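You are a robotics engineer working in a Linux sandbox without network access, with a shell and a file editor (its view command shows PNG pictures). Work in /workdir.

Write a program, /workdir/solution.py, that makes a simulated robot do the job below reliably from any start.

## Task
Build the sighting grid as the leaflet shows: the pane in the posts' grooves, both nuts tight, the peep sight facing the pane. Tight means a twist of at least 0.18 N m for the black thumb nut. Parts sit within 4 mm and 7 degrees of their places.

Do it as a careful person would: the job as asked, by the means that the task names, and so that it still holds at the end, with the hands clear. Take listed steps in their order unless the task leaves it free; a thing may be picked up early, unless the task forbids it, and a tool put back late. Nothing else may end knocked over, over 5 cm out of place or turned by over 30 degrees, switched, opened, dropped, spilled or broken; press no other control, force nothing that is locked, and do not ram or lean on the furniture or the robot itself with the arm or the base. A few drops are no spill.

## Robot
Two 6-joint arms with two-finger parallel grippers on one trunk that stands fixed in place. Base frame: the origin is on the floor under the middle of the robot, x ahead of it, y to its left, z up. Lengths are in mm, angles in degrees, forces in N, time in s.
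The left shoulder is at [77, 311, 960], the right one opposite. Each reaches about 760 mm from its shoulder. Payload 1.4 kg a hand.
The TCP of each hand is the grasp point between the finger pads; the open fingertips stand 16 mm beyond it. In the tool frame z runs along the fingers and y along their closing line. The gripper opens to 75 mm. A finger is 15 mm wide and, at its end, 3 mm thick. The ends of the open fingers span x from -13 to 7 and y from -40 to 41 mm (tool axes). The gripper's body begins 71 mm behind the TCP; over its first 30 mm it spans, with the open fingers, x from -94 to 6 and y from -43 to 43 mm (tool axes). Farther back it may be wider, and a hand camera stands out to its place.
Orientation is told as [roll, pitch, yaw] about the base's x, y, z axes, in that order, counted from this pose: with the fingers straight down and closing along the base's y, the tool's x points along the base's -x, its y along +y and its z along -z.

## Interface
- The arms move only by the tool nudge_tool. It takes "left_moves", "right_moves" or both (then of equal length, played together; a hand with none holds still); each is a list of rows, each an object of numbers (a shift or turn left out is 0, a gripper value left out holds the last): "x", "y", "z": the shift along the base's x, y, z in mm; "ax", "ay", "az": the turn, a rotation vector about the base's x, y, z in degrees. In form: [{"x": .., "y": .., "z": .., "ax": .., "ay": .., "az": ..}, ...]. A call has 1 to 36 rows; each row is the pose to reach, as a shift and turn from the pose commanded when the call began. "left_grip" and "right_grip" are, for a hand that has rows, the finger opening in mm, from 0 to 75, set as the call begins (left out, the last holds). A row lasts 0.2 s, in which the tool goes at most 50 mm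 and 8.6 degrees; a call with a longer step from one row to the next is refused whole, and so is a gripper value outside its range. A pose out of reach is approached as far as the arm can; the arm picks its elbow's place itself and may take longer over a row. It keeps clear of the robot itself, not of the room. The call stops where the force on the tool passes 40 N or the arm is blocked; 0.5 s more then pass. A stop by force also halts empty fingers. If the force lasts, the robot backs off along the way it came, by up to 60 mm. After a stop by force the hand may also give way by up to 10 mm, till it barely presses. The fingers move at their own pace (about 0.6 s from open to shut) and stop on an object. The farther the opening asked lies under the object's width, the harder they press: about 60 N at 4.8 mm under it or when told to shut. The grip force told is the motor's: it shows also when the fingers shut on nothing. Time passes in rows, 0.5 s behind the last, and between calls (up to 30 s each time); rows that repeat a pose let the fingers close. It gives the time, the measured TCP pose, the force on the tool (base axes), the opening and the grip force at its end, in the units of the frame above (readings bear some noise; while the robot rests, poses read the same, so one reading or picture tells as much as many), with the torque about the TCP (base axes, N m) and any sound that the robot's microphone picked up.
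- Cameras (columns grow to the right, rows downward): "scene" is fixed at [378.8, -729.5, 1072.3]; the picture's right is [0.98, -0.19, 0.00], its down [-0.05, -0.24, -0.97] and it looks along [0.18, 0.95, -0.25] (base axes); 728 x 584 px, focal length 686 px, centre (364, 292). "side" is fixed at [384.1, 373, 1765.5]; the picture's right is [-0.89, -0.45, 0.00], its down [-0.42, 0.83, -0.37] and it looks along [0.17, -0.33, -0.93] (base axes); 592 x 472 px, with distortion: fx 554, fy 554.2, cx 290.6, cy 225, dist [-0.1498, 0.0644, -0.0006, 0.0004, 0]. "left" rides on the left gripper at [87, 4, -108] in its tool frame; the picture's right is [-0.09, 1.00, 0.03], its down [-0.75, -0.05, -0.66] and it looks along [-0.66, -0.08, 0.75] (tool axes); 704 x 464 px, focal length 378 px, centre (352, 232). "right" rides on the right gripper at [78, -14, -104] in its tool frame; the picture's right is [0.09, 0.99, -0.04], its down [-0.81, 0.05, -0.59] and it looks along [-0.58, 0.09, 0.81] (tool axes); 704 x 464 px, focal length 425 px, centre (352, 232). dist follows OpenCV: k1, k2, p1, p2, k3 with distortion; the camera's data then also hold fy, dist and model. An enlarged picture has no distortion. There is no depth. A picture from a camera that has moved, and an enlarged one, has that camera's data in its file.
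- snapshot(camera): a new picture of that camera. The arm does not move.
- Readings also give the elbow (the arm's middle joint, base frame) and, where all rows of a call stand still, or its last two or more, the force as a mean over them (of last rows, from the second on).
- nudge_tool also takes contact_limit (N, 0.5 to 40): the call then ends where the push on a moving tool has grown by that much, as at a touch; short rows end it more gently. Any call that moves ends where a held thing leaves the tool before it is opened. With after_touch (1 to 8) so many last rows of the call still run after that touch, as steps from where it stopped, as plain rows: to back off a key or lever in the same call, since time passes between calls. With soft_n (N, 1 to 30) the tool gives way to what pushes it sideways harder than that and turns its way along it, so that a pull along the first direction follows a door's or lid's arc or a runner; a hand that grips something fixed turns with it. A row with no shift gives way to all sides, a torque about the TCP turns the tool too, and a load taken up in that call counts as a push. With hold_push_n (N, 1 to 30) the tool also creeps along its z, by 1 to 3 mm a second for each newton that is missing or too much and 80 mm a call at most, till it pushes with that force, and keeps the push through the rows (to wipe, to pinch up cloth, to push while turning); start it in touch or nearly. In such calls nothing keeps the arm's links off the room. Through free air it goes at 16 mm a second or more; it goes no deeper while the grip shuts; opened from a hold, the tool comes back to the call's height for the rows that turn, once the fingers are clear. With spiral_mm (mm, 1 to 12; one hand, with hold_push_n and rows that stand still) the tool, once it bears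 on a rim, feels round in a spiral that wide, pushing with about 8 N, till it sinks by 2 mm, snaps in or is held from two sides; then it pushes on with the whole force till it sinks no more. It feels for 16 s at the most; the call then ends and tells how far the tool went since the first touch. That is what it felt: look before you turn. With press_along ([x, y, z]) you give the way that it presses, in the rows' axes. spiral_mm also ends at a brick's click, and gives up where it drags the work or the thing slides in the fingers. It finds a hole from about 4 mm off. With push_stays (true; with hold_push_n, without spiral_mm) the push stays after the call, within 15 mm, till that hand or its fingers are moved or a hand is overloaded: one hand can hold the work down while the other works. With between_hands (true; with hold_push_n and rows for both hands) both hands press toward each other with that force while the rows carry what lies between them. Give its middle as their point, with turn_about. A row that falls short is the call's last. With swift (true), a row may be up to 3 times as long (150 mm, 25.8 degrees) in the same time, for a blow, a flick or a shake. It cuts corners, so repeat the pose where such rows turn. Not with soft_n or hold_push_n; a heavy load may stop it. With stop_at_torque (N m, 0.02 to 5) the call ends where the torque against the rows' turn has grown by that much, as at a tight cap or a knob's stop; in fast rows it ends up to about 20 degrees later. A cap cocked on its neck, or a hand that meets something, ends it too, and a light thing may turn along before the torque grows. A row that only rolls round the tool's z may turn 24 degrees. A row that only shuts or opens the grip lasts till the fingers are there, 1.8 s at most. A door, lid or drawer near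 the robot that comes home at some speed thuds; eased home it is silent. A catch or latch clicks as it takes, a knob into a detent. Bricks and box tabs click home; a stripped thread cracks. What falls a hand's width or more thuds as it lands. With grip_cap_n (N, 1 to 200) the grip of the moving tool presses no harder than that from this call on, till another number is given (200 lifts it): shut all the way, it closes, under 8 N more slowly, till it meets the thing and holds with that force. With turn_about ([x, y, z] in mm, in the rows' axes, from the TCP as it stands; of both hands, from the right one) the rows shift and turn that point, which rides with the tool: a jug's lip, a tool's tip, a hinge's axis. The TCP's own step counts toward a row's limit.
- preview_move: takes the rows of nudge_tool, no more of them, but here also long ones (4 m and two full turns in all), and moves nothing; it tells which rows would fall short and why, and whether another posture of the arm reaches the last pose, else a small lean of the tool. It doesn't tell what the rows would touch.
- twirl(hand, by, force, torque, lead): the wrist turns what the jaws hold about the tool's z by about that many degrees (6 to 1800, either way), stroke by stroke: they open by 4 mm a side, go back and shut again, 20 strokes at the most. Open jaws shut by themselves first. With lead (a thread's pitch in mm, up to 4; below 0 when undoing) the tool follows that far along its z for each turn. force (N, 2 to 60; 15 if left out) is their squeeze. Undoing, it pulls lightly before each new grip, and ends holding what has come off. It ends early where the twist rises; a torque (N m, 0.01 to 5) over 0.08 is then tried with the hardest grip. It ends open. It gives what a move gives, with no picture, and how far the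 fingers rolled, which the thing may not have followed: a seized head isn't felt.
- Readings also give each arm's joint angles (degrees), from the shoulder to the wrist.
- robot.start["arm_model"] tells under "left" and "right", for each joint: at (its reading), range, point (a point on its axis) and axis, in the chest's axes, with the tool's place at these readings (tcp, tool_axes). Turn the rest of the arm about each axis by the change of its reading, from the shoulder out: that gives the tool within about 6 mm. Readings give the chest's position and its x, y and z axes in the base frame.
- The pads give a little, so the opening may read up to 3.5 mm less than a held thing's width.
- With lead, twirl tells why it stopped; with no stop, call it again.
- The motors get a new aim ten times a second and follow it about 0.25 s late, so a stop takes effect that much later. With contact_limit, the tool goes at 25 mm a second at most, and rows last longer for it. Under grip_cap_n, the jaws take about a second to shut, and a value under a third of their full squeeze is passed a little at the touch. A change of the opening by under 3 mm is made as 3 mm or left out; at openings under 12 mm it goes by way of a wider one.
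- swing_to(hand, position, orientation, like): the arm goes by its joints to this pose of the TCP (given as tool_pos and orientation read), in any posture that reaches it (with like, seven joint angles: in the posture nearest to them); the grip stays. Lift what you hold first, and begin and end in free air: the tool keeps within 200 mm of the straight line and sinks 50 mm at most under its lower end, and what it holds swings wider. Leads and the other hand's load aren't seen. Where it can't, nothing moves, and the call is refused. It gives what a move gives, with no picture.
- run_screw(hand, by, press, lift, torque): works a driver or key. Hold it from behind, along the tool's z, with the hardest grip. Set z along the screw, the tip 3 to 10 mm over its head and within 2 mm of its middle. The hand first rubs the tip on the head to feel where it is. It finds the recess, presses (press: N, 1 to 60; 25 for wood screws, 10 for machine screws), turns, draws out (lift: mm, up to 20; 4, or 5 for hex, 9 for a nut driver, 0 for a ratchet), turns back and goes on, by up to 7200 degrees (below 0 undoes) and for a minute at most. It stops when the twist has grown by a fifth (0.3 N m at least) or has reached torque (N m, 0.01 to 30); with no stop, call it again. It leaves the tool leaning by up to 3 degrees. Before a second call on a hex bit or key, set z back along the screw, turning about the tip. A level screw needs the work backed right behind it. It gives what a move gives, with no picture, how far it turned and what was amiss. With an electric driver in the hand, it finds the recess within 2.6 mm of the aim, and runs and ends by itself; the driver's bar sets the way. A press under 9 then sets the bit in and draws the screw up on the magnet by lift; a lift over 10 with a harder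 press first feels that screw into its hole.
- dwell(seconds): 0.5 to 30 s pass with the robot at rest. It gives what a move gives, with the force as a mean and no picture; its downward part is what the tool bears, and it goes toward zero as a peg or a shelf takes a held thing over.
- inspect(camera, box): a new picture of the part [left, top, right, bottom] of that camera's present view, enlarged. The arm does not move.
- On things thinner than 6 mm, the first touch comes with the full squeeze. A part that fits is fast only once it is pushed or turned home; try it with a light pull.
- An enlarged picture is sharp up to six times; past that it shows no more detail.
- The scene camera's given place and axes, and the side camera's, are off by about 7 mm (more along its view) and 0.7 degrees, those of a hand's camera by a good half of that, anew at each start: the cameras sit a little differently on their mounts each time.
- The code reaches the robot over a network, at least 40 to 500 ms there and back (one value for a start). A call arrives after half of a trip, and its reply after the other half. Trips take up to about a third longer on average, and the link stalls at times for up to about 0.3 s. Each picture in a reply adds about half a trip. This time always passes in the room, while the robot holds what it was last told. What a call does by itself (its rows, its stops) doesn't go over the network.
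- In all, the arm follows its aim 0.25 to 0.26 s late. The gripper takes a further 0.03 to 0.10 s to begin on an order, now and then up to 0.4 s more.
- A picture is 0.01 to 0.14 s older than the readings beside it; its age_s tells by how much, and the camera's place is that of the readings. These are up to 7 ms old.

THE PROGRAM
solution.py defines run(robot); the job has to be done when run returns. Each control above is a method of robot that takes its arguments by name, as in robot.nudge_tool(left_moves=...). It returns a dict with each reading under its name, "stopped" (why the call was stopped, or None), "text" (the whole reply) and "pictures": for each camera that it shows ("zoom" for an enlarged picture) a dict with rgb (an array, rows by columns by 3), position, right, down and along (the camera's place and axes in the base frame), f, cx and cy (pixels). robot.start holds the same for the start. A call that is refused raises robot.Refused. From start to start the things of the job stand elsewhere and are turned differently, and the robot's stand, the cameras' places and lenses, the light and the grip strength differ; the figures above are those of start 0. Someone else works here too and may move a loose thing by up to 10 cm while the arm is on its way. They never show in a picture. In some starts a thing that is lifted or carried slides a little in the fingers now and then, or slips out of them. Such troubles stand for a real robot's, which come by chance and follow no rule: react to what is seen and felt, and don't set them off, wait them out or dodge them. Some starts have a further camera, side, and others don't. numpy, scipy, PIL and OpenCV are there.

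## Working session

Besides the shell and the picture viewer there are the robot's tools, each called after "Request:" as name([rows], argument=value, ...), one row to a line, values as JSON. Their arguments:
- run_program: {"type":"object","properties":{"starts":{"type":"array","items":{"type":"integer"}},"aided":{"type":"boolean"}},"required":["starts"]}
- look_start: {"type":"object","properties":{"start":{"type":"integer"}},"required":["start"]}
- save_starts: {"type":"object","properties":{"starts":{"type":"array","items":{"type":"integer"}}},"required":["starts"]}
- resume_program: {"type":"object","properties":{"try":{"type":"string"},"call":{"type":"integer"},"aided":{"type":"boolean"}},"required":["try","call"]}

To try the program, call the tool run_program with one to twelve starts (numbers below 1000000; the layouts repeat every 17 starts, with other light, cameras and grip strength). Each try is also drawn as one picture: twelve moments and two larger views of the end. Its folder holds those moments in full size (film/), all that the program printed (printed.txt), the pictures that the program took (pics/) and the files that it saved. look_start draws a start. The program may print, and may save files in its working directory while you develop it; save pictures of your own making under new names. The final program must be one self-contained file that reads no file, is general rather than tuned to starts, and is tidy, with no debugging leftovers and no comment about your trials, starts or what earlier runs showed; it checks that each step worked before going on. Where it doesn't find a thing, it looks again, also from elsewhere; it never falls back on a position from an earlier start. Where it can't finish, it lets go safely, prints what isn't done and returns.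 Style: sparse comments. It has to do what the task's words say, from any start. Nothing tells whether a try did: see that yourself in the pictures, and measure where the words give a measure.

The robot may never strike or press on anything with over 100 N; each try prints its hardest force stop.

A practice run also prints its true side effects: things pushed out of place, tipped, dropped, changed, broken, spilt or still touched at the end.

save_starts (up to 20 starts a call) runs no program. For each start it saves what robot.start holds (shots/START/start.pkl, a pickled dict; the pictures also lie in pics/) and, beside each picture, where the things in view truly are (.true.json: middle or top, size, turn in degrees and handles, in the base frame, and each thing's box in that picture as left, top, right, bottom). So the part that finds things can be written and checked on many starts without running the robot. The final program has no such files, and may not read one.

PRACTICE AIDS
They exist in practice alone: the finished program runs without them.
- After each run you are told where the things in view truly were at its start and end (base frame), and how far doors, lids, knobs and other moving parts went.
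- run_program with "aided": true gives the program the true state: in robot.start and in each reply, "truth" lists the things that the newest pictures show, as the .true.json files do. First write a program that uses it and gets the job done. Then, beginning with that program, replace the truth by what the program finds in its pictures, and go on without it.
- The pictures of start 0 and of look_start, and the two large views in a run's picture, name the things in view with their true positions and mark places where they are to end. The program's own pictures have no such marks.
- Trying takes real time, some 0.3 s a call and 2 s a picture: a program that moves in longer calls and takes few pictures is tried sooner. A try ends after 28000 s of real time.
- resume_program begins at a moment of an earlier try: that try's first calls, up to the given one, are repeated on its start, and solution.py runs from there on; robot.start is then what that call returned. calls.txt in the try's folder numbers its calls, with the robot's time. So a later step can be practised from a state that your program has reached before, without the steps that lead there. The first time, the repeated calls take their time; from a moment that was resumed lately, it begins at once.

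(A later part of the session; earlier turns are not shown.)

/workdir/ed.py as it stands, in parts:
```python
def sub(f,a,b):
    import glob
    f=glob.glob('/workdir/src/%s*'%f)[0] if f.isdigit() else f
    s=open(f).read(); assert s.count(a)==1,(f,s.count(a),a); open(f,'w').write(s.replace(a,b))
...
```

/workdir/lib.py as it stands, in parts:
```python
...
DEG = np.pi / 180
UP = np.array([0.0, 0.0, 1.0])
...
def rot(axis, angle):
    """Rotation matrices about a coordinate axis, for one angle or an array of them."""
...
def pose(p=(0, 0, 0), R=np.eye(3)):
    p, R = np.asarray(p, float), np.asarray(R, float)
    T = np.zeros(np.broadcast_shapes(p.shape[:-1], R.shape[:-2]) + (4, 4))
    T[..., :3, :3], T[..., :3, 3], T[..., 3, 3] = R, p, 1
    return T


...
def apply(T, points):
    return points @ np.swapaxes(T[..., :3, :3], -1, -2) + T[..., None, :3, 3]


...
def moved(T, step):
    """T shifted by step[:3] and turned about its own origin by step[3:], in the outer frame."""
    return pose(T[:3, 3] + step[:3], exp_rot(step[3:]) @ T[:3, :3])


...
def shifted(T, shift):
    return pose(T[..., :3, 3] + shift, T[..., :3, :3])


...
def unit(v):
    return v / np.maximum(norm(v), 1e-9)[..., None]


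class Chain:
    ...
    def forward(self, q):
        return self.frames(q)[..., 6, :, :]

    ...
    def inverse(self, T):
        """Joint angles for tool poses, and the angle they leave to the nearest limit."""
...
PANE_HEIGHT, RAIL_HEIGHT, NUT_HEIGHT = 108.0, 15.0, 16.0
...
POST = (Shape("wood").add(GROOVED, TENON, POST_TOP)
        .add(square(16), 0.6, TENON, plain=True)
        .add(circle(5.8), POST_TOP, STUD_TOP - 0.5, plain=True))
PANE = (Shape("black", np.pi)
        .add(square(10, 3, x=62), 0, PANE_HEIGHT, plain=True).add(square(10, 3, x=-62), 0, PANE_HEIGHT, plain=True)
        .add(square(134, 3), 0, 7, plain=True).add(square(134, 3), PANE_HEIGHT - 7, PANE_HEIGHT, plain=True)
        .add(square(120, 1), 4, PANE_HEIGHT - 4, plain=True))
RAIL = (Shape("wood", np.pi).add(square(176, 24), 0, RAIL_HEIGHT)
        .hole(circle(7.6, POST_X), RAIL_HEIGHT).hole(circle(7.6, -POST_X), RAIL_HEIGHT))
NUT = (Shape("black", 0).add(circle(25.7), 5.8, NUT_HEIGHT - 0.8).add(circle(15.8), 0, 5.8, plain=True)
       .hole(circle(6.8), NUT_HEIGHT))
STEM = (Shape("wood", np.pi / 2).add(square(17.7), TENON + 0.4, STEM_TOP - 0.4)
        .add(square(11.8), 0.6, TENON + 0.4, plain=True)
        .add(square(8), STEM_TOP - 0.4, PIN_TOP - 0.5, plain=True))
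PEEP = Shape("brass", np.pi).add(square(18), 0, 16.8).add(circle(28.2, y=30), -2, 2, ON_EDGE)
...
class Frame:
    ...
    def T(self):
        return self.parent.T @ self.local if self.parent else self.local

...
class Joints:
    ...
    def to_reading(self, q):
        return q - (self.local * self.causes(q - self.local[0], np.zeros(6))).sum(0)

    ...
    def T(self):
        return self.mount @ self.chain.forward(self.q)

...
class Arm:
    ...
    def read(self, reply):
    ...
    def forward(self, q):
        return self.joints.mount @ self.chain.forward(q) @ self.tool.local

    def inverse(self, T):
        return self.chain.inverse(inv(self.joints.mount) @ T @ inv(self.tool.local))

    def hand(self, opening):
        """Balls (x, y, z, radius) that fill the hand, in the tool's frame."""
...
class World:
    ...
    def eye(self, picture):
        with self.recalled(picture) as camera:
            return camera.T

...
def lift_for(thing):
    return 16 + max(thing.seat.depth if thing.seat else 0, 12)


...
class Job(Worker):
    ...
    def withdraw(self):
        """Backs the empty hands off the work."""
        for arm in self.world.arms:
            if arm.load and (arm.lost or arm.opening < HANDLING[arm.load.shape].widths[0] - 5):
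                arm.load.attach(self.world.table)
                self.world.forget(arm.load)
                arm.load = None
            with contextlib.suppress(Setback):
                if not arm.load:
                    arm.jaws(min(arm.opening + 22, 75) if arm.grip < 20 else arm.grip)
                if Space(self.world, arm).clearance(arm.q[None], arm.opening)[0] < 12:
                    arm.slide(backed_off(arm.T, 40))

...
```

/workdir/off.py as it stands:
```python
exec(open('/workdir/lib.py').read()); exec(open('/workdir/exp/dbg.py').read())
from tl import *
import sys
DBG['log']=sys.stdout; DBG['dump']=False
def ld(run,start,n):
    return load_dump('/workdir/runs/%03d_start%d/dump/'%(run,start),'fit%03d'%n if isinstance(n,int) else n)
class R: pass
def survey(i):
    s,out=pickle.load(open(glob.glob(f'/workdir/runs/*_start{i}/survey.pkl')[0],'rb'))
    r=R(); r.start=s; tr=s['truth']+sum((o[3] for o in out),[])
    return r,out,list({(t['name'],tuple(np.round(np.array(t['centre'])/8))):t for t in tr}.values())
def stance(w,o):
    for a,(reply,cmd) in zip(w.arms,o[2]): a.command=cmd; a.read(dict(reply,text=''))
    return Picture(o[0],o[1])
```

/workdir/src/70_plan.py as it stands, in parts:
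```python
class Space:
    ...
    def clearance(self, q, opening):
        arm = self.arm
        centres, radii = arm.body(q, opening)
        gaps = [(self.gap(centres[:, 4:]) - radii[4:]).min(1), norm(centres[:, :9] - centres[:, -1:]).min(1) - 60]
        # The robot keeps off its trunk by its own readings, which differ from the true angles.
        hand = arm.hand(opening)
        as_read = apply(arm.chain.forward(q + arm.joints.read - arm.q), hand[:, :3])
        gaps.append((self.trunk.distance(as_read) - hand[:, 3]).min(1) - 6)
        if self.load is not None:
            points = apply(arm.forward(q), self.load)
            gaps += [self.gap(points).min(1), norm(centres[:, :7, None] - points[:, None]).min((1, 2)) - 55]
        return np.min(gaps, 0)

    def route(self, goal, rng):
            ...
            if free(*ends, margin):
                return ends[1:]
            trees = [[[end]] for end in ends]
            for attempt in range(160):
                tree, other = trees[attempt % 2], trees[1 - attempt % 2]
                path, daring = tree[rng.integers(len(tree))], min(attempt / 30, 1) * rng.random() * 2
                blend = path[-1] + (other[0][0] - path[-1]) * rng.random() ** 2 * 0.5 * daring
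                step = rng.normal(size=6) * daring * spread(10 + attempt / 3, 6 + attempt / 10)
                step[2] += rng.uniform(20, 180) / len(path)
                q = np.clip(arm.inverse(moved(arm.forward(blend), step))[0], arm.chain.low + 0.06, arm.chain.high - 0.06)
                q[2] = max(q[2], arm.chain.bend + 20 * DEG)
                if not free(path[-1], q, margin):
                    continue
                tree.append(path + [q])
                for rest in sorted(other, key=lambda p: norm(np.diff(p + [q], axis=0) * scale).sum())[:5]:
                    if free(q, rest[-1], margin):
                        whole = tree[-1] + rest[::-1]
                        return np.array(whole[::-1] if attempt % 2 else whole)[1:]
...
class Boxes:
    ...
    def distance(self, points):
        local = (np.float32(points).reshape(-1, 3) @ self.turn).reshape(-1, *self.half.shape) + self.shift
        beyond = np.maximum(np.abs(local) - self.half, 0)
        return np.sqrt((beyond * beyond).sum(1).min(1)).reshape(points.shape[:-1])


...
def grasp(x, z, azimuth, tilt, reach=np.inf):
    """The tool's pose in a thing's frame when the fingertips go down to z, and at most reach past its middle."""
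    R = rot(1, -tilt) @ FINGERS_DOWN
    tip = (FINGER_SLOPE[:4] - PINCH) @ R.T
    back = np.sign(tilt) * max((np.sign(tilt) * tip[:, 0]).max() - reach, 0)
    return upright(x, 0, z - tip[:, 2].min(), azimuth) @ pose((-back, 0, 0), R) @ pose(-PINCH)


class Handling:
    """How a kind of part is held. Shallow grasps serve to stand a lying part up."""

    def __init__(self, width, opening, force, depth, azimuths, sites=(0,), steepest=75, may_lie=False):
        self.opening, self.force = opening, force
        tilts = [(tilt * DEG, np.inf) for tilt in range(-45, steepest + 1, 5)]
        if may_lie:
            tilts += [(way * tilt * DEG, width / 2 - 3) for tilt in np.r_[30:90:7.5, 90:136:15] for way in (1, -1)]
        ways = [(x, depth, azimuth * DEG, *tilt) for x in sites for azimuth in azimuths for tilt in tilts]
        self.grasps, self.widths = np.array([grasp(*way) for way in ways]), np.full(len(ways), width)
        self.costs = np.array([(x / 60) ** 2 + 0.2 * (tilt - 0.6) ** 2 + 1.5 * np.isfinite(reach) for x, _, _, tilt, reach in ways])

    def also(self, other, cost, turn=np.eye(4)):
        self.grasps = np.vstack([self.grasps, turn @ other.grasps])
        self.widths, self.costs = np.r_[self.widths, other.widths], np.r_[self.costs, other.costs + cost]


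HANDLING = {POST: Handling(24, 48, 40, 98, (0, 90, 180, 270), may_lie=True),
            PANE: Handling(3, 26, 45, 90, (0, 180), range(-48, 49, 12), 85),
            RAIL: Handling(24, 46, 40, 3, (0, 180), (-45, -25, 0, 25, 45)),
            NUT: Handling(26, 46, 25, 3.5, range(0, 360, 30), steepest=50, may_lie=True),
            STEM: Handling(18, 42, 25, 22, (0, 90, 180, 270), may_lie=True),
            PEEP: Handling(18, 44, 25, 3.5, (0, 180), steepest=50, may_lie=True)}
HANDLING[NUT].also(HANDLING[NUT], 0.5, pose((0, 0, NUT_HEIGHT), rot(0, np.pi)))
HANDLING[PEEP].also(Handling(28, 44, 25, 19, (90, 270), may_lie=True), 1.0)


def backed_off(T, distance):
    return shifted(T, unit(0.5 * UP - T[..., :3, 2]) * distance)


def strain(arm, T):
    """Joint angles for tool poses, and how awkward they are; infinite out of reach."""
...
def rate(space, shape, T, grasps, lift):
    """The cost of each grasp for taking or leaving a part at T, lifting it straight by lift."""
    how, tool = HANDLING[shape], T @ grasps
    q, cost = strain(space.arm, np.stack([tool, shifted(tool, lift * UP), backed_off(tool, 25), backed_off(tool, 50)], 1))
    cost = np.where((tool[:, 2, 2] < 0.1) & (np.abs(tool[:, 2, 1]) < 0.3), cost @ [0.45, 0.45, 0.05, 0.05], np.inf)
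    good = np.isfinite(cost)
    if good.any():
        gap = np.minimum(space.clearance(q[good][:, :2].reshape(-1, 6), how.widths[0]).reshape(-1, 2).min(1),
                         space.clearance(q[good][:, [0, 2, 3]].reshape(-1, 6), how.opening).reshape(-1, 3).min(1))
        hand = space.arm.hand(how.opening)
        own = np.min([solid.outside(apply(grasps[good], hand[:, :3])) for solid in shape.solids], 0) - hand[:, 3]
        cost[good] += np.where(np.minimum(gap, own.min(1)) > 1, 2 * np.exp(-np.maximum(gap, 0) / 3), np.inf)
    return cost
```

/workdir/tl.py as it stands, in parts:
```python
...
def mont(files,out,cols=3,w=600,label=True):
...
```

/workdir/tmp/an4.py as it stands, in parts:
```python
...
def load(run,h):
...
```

```bash
cd /workdir; cat tmp/p5.py tmp/p4.py tmp/p8.py ed.py t.sh; ls tmp/w; du -sh runs; df -h . | tail -1; free -m; nproc
```

```text
from off import *
DBG['draw']=False; DBG['log']=open('/dev/null','w')
def job_of(i,fresh=False):
    f='tmp/w/%d_'%i
    if fresh or not os.path.exists(f+'job'):
        r,out,tr=survey(i); J=Job(r); w=J.world; w.robot=None; DBG['truth']=tr
        for a in w.arms: a.robot=None; w.fit([a.view],*a.fingers.values())
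        def tour(v):
            pics=[]
            for o in out: p=stance(w,o); p.stances=w.stances; pics.append(p)
            return pics
        J.tour=tour; J.survey(); del J.tour; print(i,len(w.things),truth_check(w))
        DBG['dir']=f; DBG['robot']=None
        with open(f+'job','wb') as h: Dump(h).dump((w,J))
    return load_dump(f,'job')[1]
def sim(J):
    w=J.world; out=[]
    def carry(m):
        Q=m.above(-m.seat.depth); T=Q@m.grip
        out.append('%s%s %.1f%s%d%s'%(m.thing.name[:4],'' if m.seat.hosts and 'wrong' not in m.seat.name else '>',m.cost,m.arm.side[0],np.arctan2(-T[2,0],-T[2,2])/DEG+.5,'L' if m.lean[1,1]<1 else ''))
        w.put(m.thing,Q,np.zeros(6),m.seat.holder); m.thing.seat=m.seat if m.seat.hosts else None
    def run(s): out.append('S%s%d/%d'%(s.arm.side[0],np.arccos(-s.grasps[0][2,2])/DEG+.5,len(s.grasps)*5))
    J.carry=carry; Screwing.run=run
    try:
        while J.advance() and len(out)<20: pass
    except Setback as e: out.append('***'+str(e))
    return ' '.join(out)
from off import *
DBG['log']=open('/dev/null','w')
def world(i):
    w=load_dump('tmp/w/%d_'%i,'world')[0]
    r,out,tr=survey(i); pics=[]
    for o in out[:1]+out[2:]: p=stance(w,o); p.stances=w.stances; pics.append(p)
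    w.clutter=Clutter(w,Finder(w,pics).views())
    for t in w.things: t.seat=None
    return w
def why(w,t,T=None,lift=28):
    how=HANDLING[t.shape]; T=t.T if T is None else T
    for a in w.arms:
        space=Space(w,a,[t],True); tool=T@how.grasps
        q,cost=strain(a,np.stack([tool, shifted(tool, lift * UP), backed_off(tool, 25), backed_off(tool, 50)], 1))
        ok=(tool[:,2,2]<.1)&(np.abs(tool[:,2,1])<.3)&np.isfinite(cost).all(1)
        print(t.name,T[:3,3].round(),a.side,'reach',ok.sum(),end=' ')
        if not ok.any(): print(); continue
        Q=q[ok].reshape(-1,6); c,r=a.body(Q,how.opening); c=c[:,4:]; r=r[4:]
        hand=a.hand(how.opening); asr=apply(a.chain.forward(Q+a.joints.read-a.q),hand[:,:3])
        G=np.array([(space.boxes.distance(c)-r).min(1),(c[...,2]-space.floor-r).min(1),(w.clutter.distance(c)-r).min(1),(space.trunk.distance(asr)-hand[:,3]).min(1)-6]).reshape(4,-1,4).min(2)
        h=a.hand(how.opening); own=(np.min([s.outside(apply(how.grasps[ok], h[:, :3])) for s in t.shape.solids],0) - h[:, 3]).min(1)
        G=np.vstack([G,own]); k=np.argsort(-G.min(0))[:2]
        print('box,floor,clutter,trunk,own',*[(G[:,j].round(1),'tilt %d az %d'%(np.arctan2(-tool[ok][j][2,0],-tool[ok][j][2,2])/DEG,np.arctan2(-tool[ok][j][0,1],tool[ok][j][1,1])/DEG)) for j in k])
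def explore(w,t,depth=3.5,leans=(0,),opening=46,lift=28,top=3,extra=()):
    ways=[(az,ti,le) for az in range(0,360,10) for ti in range(-60,76,5) for le in leans]
    Gs=np.array([grasp(0,depth,az*DEG,ti*DEG)@pose(PINCH,rot(0,le*DEG))@pose(-PINCH) for az,ti,le in ways]); ways=np.array(ways)
    Gs=shifted(Gs,np.outer(np.abs(np.sin(ways[:,2]*DEG))*opening/2*np.cos(ways[:,1]*DEG),UP))
    for a in w.arms:
        space=Space(w,a,[t,*extra],True); tool=pose(t.place)@Gs
        q,cost=strain(a,np.stack([tool, shifted(tool, lift * UP), backed_off(tool, 25), backed_off(tool, 50)], 1))
        ok=np.isfinite(cost).all(1); print(a.side,'reach',ok.sum())
        if not ok.any(): continue
        Q=q[ok].reshape(-1,6); c,r=a.body(Q,opening); c=c[:,4:]; r=r[4:]
        hand=a.hand(opening); asr=apply(a.chain.forward(Q+a.joints.to_reading(Q.mean(0))-Q.mean(0)),hand[:,:3])
        B=(space.boxes.distance(c)-r)
        G=np.array([B.min(1),(c[...,2]-space.floor-r).min(1)+3,(space.trunk.distance(asr)-hand[:,3]).min(1)-6]).reshape(3,-1,4)
        for j in np.argsort(-G[[0,2]].min((0,2))+100*(G[1].min(1)<4))[:top]: print('  ',ways[ok][j],G[0,j].round(),G[2,j].round(),'ball',B.reshape(-1,4,B.shape[1])[j].argmin(1)-14,(q[ok][j,0]/DEG).round(),cost[ok][j].max().round(1))
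def sub(f,a,b):
    import glob
    f=glob.glob('/workdir/src/%s*'%f)[0] if f.isdigit() else f
    s=open(f).read(); assert s.count(a)==1,(f,s.count(a),a); open(f,'w').write(s.replace(a,b))
def put(f,name,new):
    """replace the def/class called name (at new's indentation) by new; new='' with name 'indent|name' deletes"""
    import glob,re
    f=glob.glob('/workdir/src/%s*'%f)[0] if f.isdigit() else f
    s=open(f).read(); m=list(re.finditer(r'^( *)(def|class) %s\b'%name,s,re.M)); assert len(m)==1,(f,name,len(m)); m=m[0]
    e=re.compile(r'\n+(?= {0,%d}\S)|\n*\Z'%len(m.group(1))).search(s,m.end())
    new=new.strip('\n')
    open(f,'w').write(s[:m.start()]+new+s[e.start():] if new else s[:m.start()].rstrip('\n')+s[e.start():])
#!/bin/bash
# t.sh run start [from-pattern [to-pattern [grep]]]
cat /workdir/runs/0$1_start$2/trace.txt | awk -v a="${3:-.}" -v b="${4:-NEVER}" '$0~a{f=1} f{print} f&&$0~b{exit}' | sed 's/^ *[0-9]* //; s/  */ /g; s/\[ /[/g; s/ \]/]/g; s/-0\. /0 /g; s/\. / /g' | grep -E -- "${5:-.}" | cut -c1-150
00.png
01.png
02.png
03.png
04.png
05.png
06.png
07.png
08.png
09.png
0_c0100
0_job
0_p0001
0_p0002
0_p0003
0_p0004
0_world
10.png
10_c0509
10_job
10_p0021
10_p0022
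10_p0023
10_p0024
10_world
11.png
11_c0246
11_c0554
11_c1036
11_job
11_p0009
11_p0010
11_p0011
11_p0012
11_p0021
11_p0022
11_p0023
11_p0024
11_world
12.png
12_c0577
12_job
12_p0025
12_p0026
12_p0027
12_p0028
12_world
13.png
13_c0637
13_c1148
13_job
13_p0025
13_p0026
13_p0027
13_p0028
13_world
14.png
14_c0330
14_c0662
14_job
14_p0013
14_p0014
14_p0015
14_p0016
14_p0029
14_p0030
14_p0031
14_p0032
14_world
15.png
15_c0713
15_c1251
15_job
15_p0029
15_p0030
15_p0031
15_p0032
15_world
16.png
16_c0754
16_c1025
16_job
16_p0033
16_p0034
16_p0035
16_p0036
16_world
1_c0068
1_job
1_p0001
1_p0002
1_p0003
1_p0004
1_world
2_c0189
2_job
2_p0005
2_p0006
2_p0007
2_p0008
2_world
3_c0083
3_c0150
3_job
3_p0001
3_p0002
3_p0003
3_p0004
3_p0005
3_p0006
3_p0007
3_p0008
3_world
4_c0067
4_c0256
4_job
4_p0001
4_p0002
4_p0003
4_p0004
4_p0009
4_p0010
4_p0011
4_p0012
4_world
5_c0243
5_job
5_p0009
5_p0010
5_p0011
5_p0012
5_world
6_c0150
6_c0339
6_job
6_p0005
6_p0006
6_p0007
6_p0008
6_p0013
6_p0014
6_p0015
6_p0016
6_world
7_c0359
7_job
7_p0013
7_p0014
7_p0015
7_p0016
7_world
8_c0444
8_job
8_p0017
8_p0018
8_p0019
8_p0020
8_world
9_c0458
9_job
9_p0017
9_p0018
9_p0019
9_p0020
9_world
14G	runs
/dev/vda        252G   16G   66G  19% /
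               total        used        free      shared  buff/cache   available
Mem:            3984         362        3337          13         547        3622
Swap:              0           0           0
2
```

```bash
cd /workdir; ls runs/036_start4 | grep -v '^fit'; cat runs/036_start4/printed.txt; for s in 4 8 9 10 11 13 15 16; do echo == $s; ./t.sh 36 $s . NEVER 'RESULT|SETBACK' ; done | cut -c1-110; rm -rf runs/03[0-5]*/dump runs/02*/dump; du -sh runs
```

```text
calls.txt
dump
film
film.png
glides.pkl
pics
printed.txt
solution.py
trace.txt
truth.txt
Setback: the stem is not where it was
Setback: the stem is not where it was
Setback: the stem is not where it was
Not done 1580.5
== 4
RESULT post [0.55 0.19 0.51 -0.17 0.03 -0.1] [0.41 0.46]
RESULT post [0.67 -0.41 0.35 -0.07 0.07 -0.96] [0.38 0.35]
RESULT pane [-0.12 1.17 0.32 -0.04 0.28 -0.15] [0.14 0.38]
RESULT rail [0.62 0.37 0.24 -0.24 -0.7 0.4] [0.21 0.05]
RESULT nut [0.52 1.04 -1.13 -0.85 -1.22 -0.72] [-0.95 -0.95]
RESULT nut [0.21 0.96 -0.32 -0.61 -1.29 1.09] [-0.26 -0.26]
SETBACK the stem is not where it was
SETBACK the stem is not where it was
SETBACK the stem is not where it was
RESULT stem [0.46 -0.22 1 -0.08 -0.19 0.25] [1.03 1.02]
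RESULT peep sight [0.43 0.95 -0.94 0.09 0.59 -0.29] [-0.95 -0.88]
== 8
RESULT peep sight [1.43 -1.08 -0.07 0 0 0.53] [0 0.]
RESULT post [-0.78 0.43 0.89 0.01 0.08 -0.33] [0.9 0.89]
RESULT post [0.4 0.13 0.15 -0.05 -0.13 0.79] [0.13 0.1]
RESULT pane [1.11 -1.06 0.39 0.04 0.04 0.44] [0.34 0.45]
RESULT rail [-0.21 0.16 0.31 0.22 -0.35 0.34] [0.19 0.41]
RESULT nut [0.44 -0.52 -0.26 0.68 -1.27 0.74] [-0.26 -0.26]
RESULT nut [-0.51 0.28 0.48 -0.37 -1.56 0.89] [0.5 0.5]
RESULT stem [-0.01 0.13 0.37 0.08 -0.19 0.69] [0.44 0.5]
RESULT peep sight [1.38 -0.44 -0.32 -0.52 2.33 -0.22] [-0.73 -0.74]
== 9
RESULT post [0.25 0.14 0.87 0.02 0.15 -0.12] [0.89 0.9]
RESULT post [-0.12 0.24 0.87 0.13 0.06 -0.33] [0.85 0.88]
RESULT pane [-0.71 0.18 0.04 0.42 0.71 0.04] [0.32 -0.14]
RESULT rail [0.14 1.24 0.29 0.3 0.76 0.1] [0.14 0.32]
RESULT nut [0.22 -0.42 -0.71 0.02 -1.26 0.52] [-0.65 -0.65]
RESULT nut [0.48 1.39 -0.2 -1.26 -0.38 -0.35] [-0.24 -0.24]
RESULT stem [0.27 0.17 1.17 -0.09 0.03 -0.45] [1.21 1.18]
RESULT peep sight [-0.07 0.27 -1.03 -0.34 -0.29 0.31] [-0.99 -0.92]
== 10
RESULT peep sight [-3 -3.4 -0.06 0 0 0.26] [0 0.]
RESULT post [0.84 0.33 0.32 0.09 0.11 -0.14] [0.37 0.34]
RESULT post [0.05 -0.37 0.82 -0.05 -0.13 -0.16] [0.75 0.74]
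RESULT pane [-0.62 -1.25 0.19 0.17 0.11 0.35] [0.02 0.39]
RESULT rail [-0.57 -0.01 0.25 -0.04 0.92 -0.33] [0.35 0.06]
RESULT nut [0.02 -0.62 -0.12 -0.15 -0.94 -0.52] [-0.11 -0.11]
RESULT nut [0.47 1.77 -0.22 -1.44 -0.93 0.21] [-0.19 -0.19]
RESULT stem [-0.61 -0.18 0.83 -0.17 -0.38 -0.6] [0.83 0.79]
RESULT peep sight [0.44 0.06 -0.76 -0.1 -0.52 -0.2] [-0.62 -0.68]
== 11
RESULT nut [7.35 4.33 -0.01 0 0 1.02] [0 -0.]
RESULT post [0.37 0.29 0.77 -0.07 0 0.12] [0.87 0.88]
RESULT post [0.42 -0.64 0.59 -0.14 0.18 0.04] [0.63 0.6]
RESULT pane [-0.37 -0.08 0.04 -0.04 0.24 0.] [0.08 0.11]
RESULT rail [0.07 -0.3 0.27 0.12 -0.56 0.29] [0.3 0.28]
RESULT nut [-0.14 -1.11 0.01 0.37 -1.17 -0.3] [-0.02 -0.02]
RESULT nut [0.34 0.24 -0.1 -0.93 -0.99 0.31] [-0.13 -0.13]
RESULT stem [-0.36 -0.37 0.29 -0.01 0.09 -0.03] [0.3 0.29]
RESULT peep sight [1.07 -1.76 -0.45 1.39 -0.08 0.29] [-0.54 -0.53]
== 13
RESULT nut [0.88 -0.41 -0.01 0 0 -2.61] [0 0.]
RESULT post [0.4 0.33 0.31 0 0.18 -0.25] [0.34 0.34]
RESULT post [0.15 -0.28 0.71 -0.3 -0.17 -0.47] [0.78 0.69]
RESULT pane [-0.84 1.09 0.6 -0.06 0.18 0.01] [0.46 0.6]
RESULT rail [-0.69 0.49 0.29 0.03 -0.64 0.07] [0.31 0.42]
SETBACK the nut is not where it was
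RESULT nut [0.55 -0.53 -0.15 0.95 -0.88 0.38] [0.02 0.02]
RESULT nut [-0.48 -1.34 0.3 0.3 -1.56 0.92] [0.36 0.36]
SETBACK the stem is not where it was
RESULT stem [0.44 -0.18 0.66 -0.2 0.23 -1.39] [0.7 0.64]
RESULT peep sight [0.36 -0.23 -0.69 -0.16 0.11 -0.16] [-0.61 -0.65]
== 15
RESULT post [0.43 0.15 0.69 -0.06 -0.15 -0.12] [0.77 0.8]
RESULT post [0.21 -0.4 0.8 0.03 0.02 -0.14] [0.8 0.81]
RESULT pane [0.82 -2.58 0.38 0 -0.02 0.15] [0.48 0.46]
RESULT rail [-0.22 0.09 0.24 0.13 -0.47 0.06] [0.26 0.21]
RESULT nut [-1.51 0.04 -0.22 0.4 -1.9 0.18] [-0.21 -0.21]
SETBACK the nut is not where it was
RESULT nut [-0.35 -2.04 -0.29 0.5 -1.17 2.29] [-0.41 -0.41]
RESULT stem [-1.52 0.25 0.03 0 0 1.19] [-0.25 -0.25]
RESULT stem [0.06 -0.42 0.2 0.27 0.08 -0.43] [0.19 0.27]
RESULT peep sight [0.72 -0.61 -0.21 -0.51 0.79 -0.62] [-0.38 -0.41]
== 16
RESULT post [-0.49 -0.09 0.68 -0.01 -0.1 0.44] [0.79 0.8]
RESULT post [0.51 -0.07 0.49 -0.01 -0.04 0.16] [0.48 0.48]
RESULT pane [1.63 -0.81 -0.34 -0.01 -0.57 -0.16] [-0.16 -0.55]
RESULT rail [-0.79 -0.04 0.59 0.27 0.83 -0.3] [0.38 0.37]
RESULT nut [-0.21 -0.19 -0.1 0.12 -0.98 -0.16] [-0.09 -0.09]
RESULT nut [-0.45 -0.09 -0.21 0.28 -1.12 -0.41] [-0.19 -0.19]
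RESULT stem [0.68 0.37 0.21 -0.12 -0.54 -0.36] [0.24 0.4]
RESULT peep sight [-0.16 0.25 -0.34 -0.22 -0.48 0.81] [-0.43 -0.41]
8.8G	runs
```

```bash
cd /workdir; cp -r src bak/src037; python3 - <<'E'
from ed import *
s=open('src/70_plan.py').read()
a=s.index('class Handling:'); b=s.index('def backed_off')
s=s[:a]+'''class Handling:
    """The ways to hold a kind of part, each with a cost."""

    def __init__(self, width, opening, force):
        self.width, self.opening, self.force = width, opening, force
        self.grasps, self.widths, self.costs = np.zeros((0, 4, 4)), np.zeros(0), np.zeros(0)

    def add(self, cost, z, azimuths, tilts, reach=np.inf, sites=(0,), width=None, turn=np.eye(4)):
        ways = list(itertools.product(sites, np.array(azimuths) * DEG, np.array(tilts) * DEG))
        self.grasps = np.vstack([self.grasps, [turn @ grasp(x, z, azimuth, tilt, reach) for x, azimuth, tilt in ways]])
        self.widths = np.r_[self.widths, np.full(len(ways), width or self.width)]
        self.costs = np.r_[self.costs, [cost + (x / 60) ** 2 + 0.2 * (tilt - 0.6) ** 2 for x, _, tilt in ways]]
        return self

    def tipping(self, cost, z, azimuths, steepest, width=None, turn=np.eye(4)):
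        """Grasps for a part that may lie on its side. The shallow ones serve to stand it up."""
        tilts = np.r_[30:90:7.5, 90:136:15]
        self.add(cost, z, azimuths, range(-45, steepest + 1, 5), width=width, turn=turn)
        return self.add(cost + 1.5, z, azimuths, np.r_[tilts, -tilts], (width or self.width) / 2 - 3, width=width, turn=turn)


HANDLING = {POST: Handling(24, 48, 40).tipping(0, 98, (0, 90, 180, 270), 75),
            PANE: Handling(3, 26, 45).add(0, 90, (0, 180), range(-45, 86, 5), sites=range(-48, 49, 12)),
            RAIL: Handling(24, 46, 40).add(0, 3, (0, 180), range(-45, 76, 5), sites=(-45, -25, 0, 25, 45)),
            NUT: (Handling(26, 46, 25).tipping(0, 3.5, range(0, 360, 30), 50)
                  .tipping(0.5, 3.5, range(0, 360, 30), 50, turn=pose((0, 0, NUT_HEIGHT), rot(0, np.pi)))
                  .add(3, 7.5, range(0, 360, 10), range(-40, -24, 5), 6)),
            STEM: Handling(18, 42, 25).tipping(0, 22, (0, 90, 180, 270), 75),
            PEEP: Handling(18, 44, 25).tipping(0, 3.5, (0, 180), 50).tipping(1, 19, (90, 270), 75, width=28)}


'''+s[b:]
open('src/70_plan.py','w').write(s)
sub('70','how.widths[0])','how.width)')
sub('90','HANDLING[arm.load.shape].widths[0]','HANDLING[arm.load.shape].width')
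sub('70','''        as_read = apply(arm.chain.forward(q + arm.joints.read - arm.q), hand[:, :3])
        gaps.append((self.trunk.distance(as_read) - hand[:, 3]).min(1) - 6)''','''        as_read = apply(arm.chain.forward(q + arm.joints.to_reading(q.mean(0)) - q.mean(0)), hand[:, :3])
        gaps.append((self.trunk.distance(as_read) - hand[:, 3]).min(1) - 3)''')
sub('70','''                step[2] += rng.uniform(20, 180) / len(path)
                q = np.clip(arm.inverse(moved(arm.forward(blend), step))[0], arm.chain.low + 0.06, arm.chain.high - 0.06)''','''                T = arm.forward(blend)
                step[:3] += unit(UP - rng.choice((0, 2)) * T[:3, 2]) * rng.uniform(20, 180) / len(path)
                q = np.clip(arm.inverse(moved(T, step))[0], arm.chain.low + 0.06, arm.chain.high - 0.06)''')
sub('78','return 16 + max(thing.seat.depth if thing.seat else 0, 12)','return 16 + (thing.seat.depth if thing.seat else 0)')
E
./build.sh exp/dbg.py; export OMP_NUM_THREADS=1 OPENBLAS_NUM_THREADS=1; cat off.py; (cat tmp/p5.py; echo "
for i in (3,):
    t=time.time(); J=job_of(i); print(i,sim(J),round(time.time()-t))
")|python3 -
```

```text
exec(open('/workdir/lib.py').read()); exec(open('/workdir/exp/dbg.py').read())
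from tl import *
import sys
DBG['log']=sys.stdout; DBG['dump']=False
def ld(run,start,n):
    return load_dump('/workdir/runs/%03d_start%d/dump/'%(run,start),'fit%03d'%n if isinstance(n,int) else n)
class R: pass
def survey(i):
    s,out=pickle.load(open(glob.glob(f'/workdir/runs/*_start{i}/survey.pkl')[0],'rb'))
    r=R(); r.start=s; tr=s['truth']+sum((o[3] for o in out),[])
    return r,out,list({(t['name'],tuple(np.round(np.array(t['centre'])/8))):t for t in tr}.values())
def stance(w,o):
    for a,(reply,cmd) in zip(w.arms,o[2]): a.command=cmd; a.read(dict(reply,text=''))
    return Picture(o[0],o[1])
3 post 0.4l35 post 0.2l45 pane 0.3l30 rail 1.7r50 nut 0.4l45 Sl0/235 nut 6.4l-29L Sl0/225 stem 0.4l30 peep 1.0l5 21
```

```bash
cd /workdir; export OMP_NUM_THREADS=1 OPENBLAS_NUM_THREADS=1; (cat tmp/p5.py; echo "
J=job_of(0); w=J.world
for t in w.things: print(t.name,t.middle.round(),int(yaw_of(t.T)/DEG),t.seat and t.seat.name)
print([a.chain.root for a in w.arms])
t=time.time(); print(sim(J),round(time.time()-t))
for i in (0,17,34,51,68,85,102,170000,170017,170034,170051):
    print(i,[(x['name'][-4:],np.round(x['centre'][:2]).astype(int).tolist(),int(x['yaw'])) for x in truth(i) if x['name'] in ('grid frame base','top rail')])
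")|python3 -; python3 - <<'E'
from tl import *
mont(['start0/pics/000_scene.png','start0/pics/000_side.png'],'tmp/a.png',2,700)
E
```

```text
base [641.  60. 747.] -95 None
pane holder [672. 232. 748.] 78 None
post holder [ 647. -116.  746.] 88 None
post [ 709. -117.  818.] -168 in place 1 of the post holder
post [ 647. -116.  819.] -93 in place 2 of the post holder
pane [673. 234. 793.] 169 in place 1 of the pane holder
rail [472.  13. 743.] 90 None
nut [ 521. -116.  743.] -6 None
nut [ 440. -179.  743.] -2 None
stem [591. 367. 762.] 50 None
peep sight [465. 238. 758.] 81 None
[array([ 60., 300., 960.]), array([  60., -300.,  960.])]
post 2.8l82 ***the part that goes in socket 2 is not within reach 2
0 [('base', [639, 56], -96), ('rail', [470, 10], -90)]
17 [('base', [639, 56], -96), ('rail', [470, 10], -90)]
34 [('base', [644, -64], -141), ('rail', [493, 23], -135)]
51 [('base', [539, 59], -96), ('rail', [371, 13], -90)]
68 [('base', [639, 56], -96), ('rail', [470, 10], -90)]
85 [('base', [539, 59], -96), ('rail', [371, 13], -90)]
102 [('base', [639, 56], -96), ('rail', [470, 10], -90)]
170000 [('base', [639, 56], -96), ('rail', [470, 10], -90)]
170017 [('base', [539, 59], -96), ('rail', [371, 13], -90)]
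170034 [('base', [539, 59], -96), ('rail', [371, 13], -90)]
170051 [('base', [639, 56], -96), ('rail', [470, 10], -90)]
```

View /workdir/tmp/a.png

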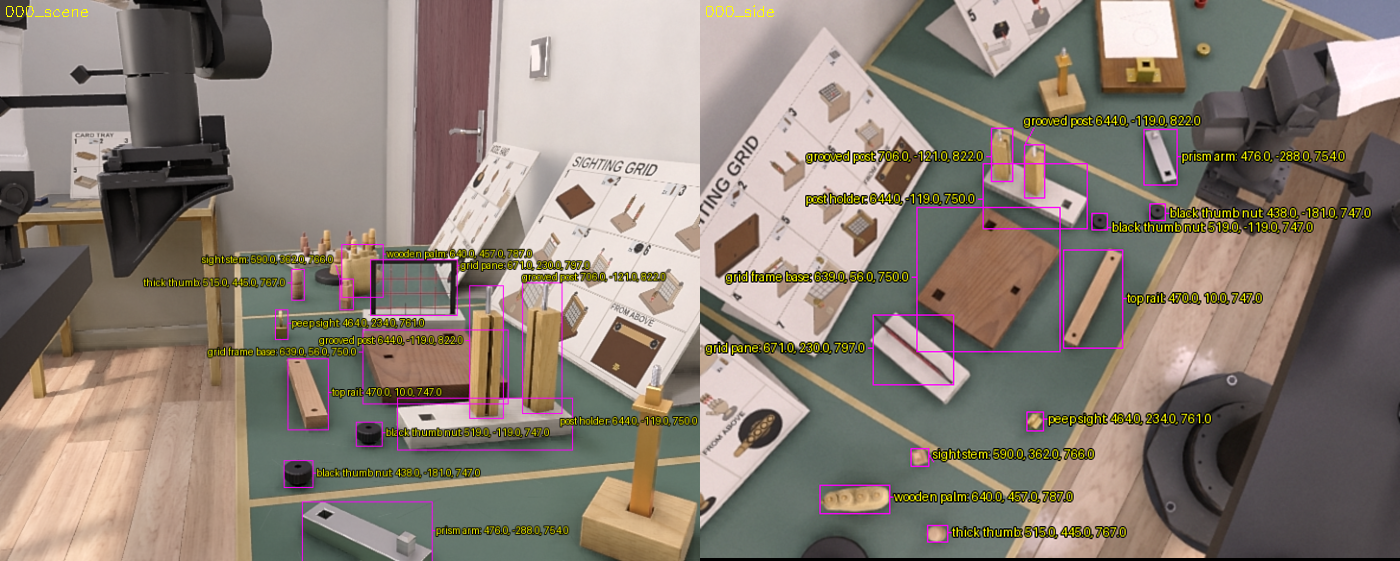

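```bash
cd /workdir; export OMP_NUM_THREADS=1 OPENBLAS_NUM_THREADS=1; (cat tmp/p5.py; echo "
for d in (60,80,100,120,140):
    J=job_of(0); w=J.world
    rail=[t for t in w.things if t.shape is RAIL][0]
    w.put(rail,upright(500,320,rail.place[2],0),np.zeros(6))
    w.put(J.base,J.base.T@pose((0,-d,0)),np.zeros(6))
    print(d,[int(min(norm(at(J.base.T,(x,POST_Y,0))[:2]-a.chain.root[:2]) for a in w.arms)) for x in (-74,74)],sim(J))
J=job_of(0); w=J.world
im=np.uint8(np.clip(w.clutter.room*4,0,255)); im=np.dstack([im,im,np.maximum(im,255*(w.clutter.gap[:,:,1]<1))]).astype(np.uint8)
im=cv2.resize(im,None,fx=6,fy=6,interpolation=0)
for t in w.things:
    for p in apply(t.T,t.shape.sketch): cv2.circle(im,(int((p[1]+620)/8*6+3),int((p[0]-150)/8*6+3)),1,(0,255,0),-1)
cv2.imwrite('tmp/a.png',im[::-1,::-1])
")|python3 -
```

```text
60 [599, 630] post 2.8l82 post> 4.6r75 post 1.6r75 ***the part that goes in the grooves is not within reach
80 [579, 614] post 2.7l82 post> 4.2r70 post 1.3r70 ***the part that goes in the grooves is not within reach
100 [560, 597] post 2.7l82 post> 4.0r70 post 1.0r65 ***the part that goes in the grooves is not within reach
120 [540, 581] post 2.6r75 post> 3.8r70 post 0.9r60 ***the part that goes in the grooves is not within reach
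140 [521, 565] post 1.7r75 post> 3.7r70 post 0.7r55 ***the part that goes in the grooves is not within reach
```

View /workdir/tmp/a.png

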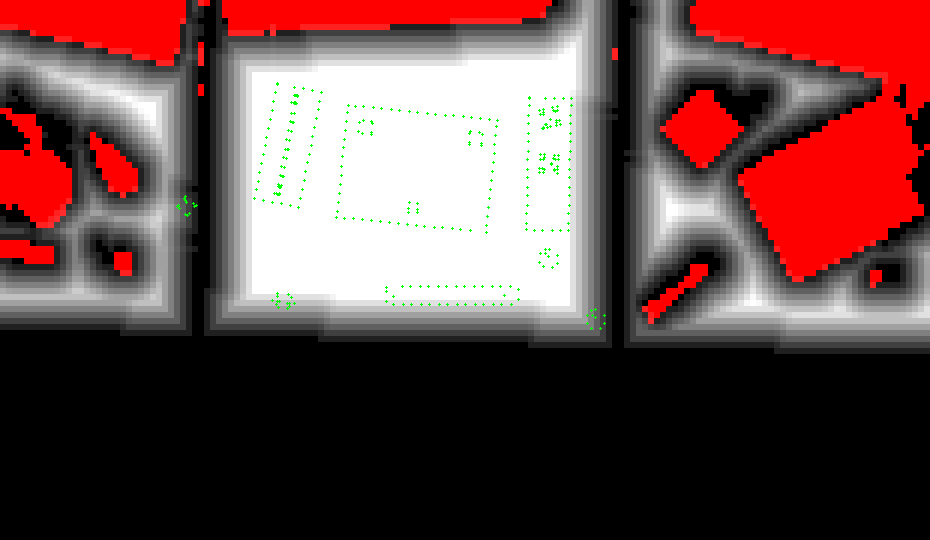

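```bash
cd /workdir; export OMP_NUM_THREADS=1 OPENBLAS_NUM_THREADS=1; cat > tmp/p9.py <<'E'
def near(J,d):
    w=J.world; w.table.local=shifted(w.table.local,np.array([-d,0,0])); k=int(d/8)
    w.clutter.room=np.roll(w.clutter.room,-k,0); w.clutter.gap=np.roll(w.clutter.gap,-k,0)
E
(cat tmp/p5.py tmp/p9.py; echo "
for d in (0,100):
    J=job_of(0); w=J.world; near(J,d)
    pane=[t for t in w.things if t.shape is PANE][0]; C=Choice(w,pane)
    print('taking',np.isfinite(C.taking).sum(1),C.taking.min(1))
    for yaw in (-125,-110,-95,-80,-65):
        print('yaw',yaw,end=' ')
        for y in (0,60,120):
            for x in (440,470,500,530):
                T=upright(x,y,J.base.place[2],yaw*DEG)@pose((0,POST_Y,BASE_TOP))
                s=Seat('',PANE,[],lambda:T,110); m=C.into([s])
                print('%4s'%('%.1f%s'%(m.cost,m.arm.side[0]) if m else '-'),end=' ')
            print('|',end=' ')
        print()
")|python3 -
```

```text
taking [74  0] [0.16  inf]
yaw -125    -    -    -    - |    -    -    -    - |    -    -    -    - | 
yaw -110    -    -    -    - |    -    -    -    - |    -    -    -    - | 
yaw -95 1.2l 1.8l 3.0l 4.3l | 1.2l 1.9l 4.6l    - | 1.4l 2.5l    -    - | 
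yaw -80 0.6l 0.8l 1.0l 1.3l | 0.7l 0.8l 1.0l 1.4l | 0.7l 0.9l 1.2l 1.7l | 
yaw -65 0.4l 0.4l 0.5l 0.6l | 0.4l 0.5l 0.6l 0.7l | 0.5l 0.6l 0.6l 0.8l | 
taking [110   0] [0.09  inf]
yaw -125    -    -    -    - |    -    -    -    - |    -    -    -    - | 
yaw -110    -    -    -    - |    -    -    -    - |    -    -    -    - | 
yaw -95 1.1l 1.8l 3.0l 4.6l | 1.1l 1.9l 4.5l    - | 1.3l 2.4l    -    - | 
yaw -80 0.5l 0.7l 0.9l 1.2l | 0.5l 0.7l 1.0l 1.4l | 0.6l 0.7l 1.1l 1.7l | 
yaw -65 0.3l 0.4l 0.5l 0.6l | 0.3l 0.4l 0.5l 0.6l | 0.4l 0.4l 0.5l 0.7l | 
```

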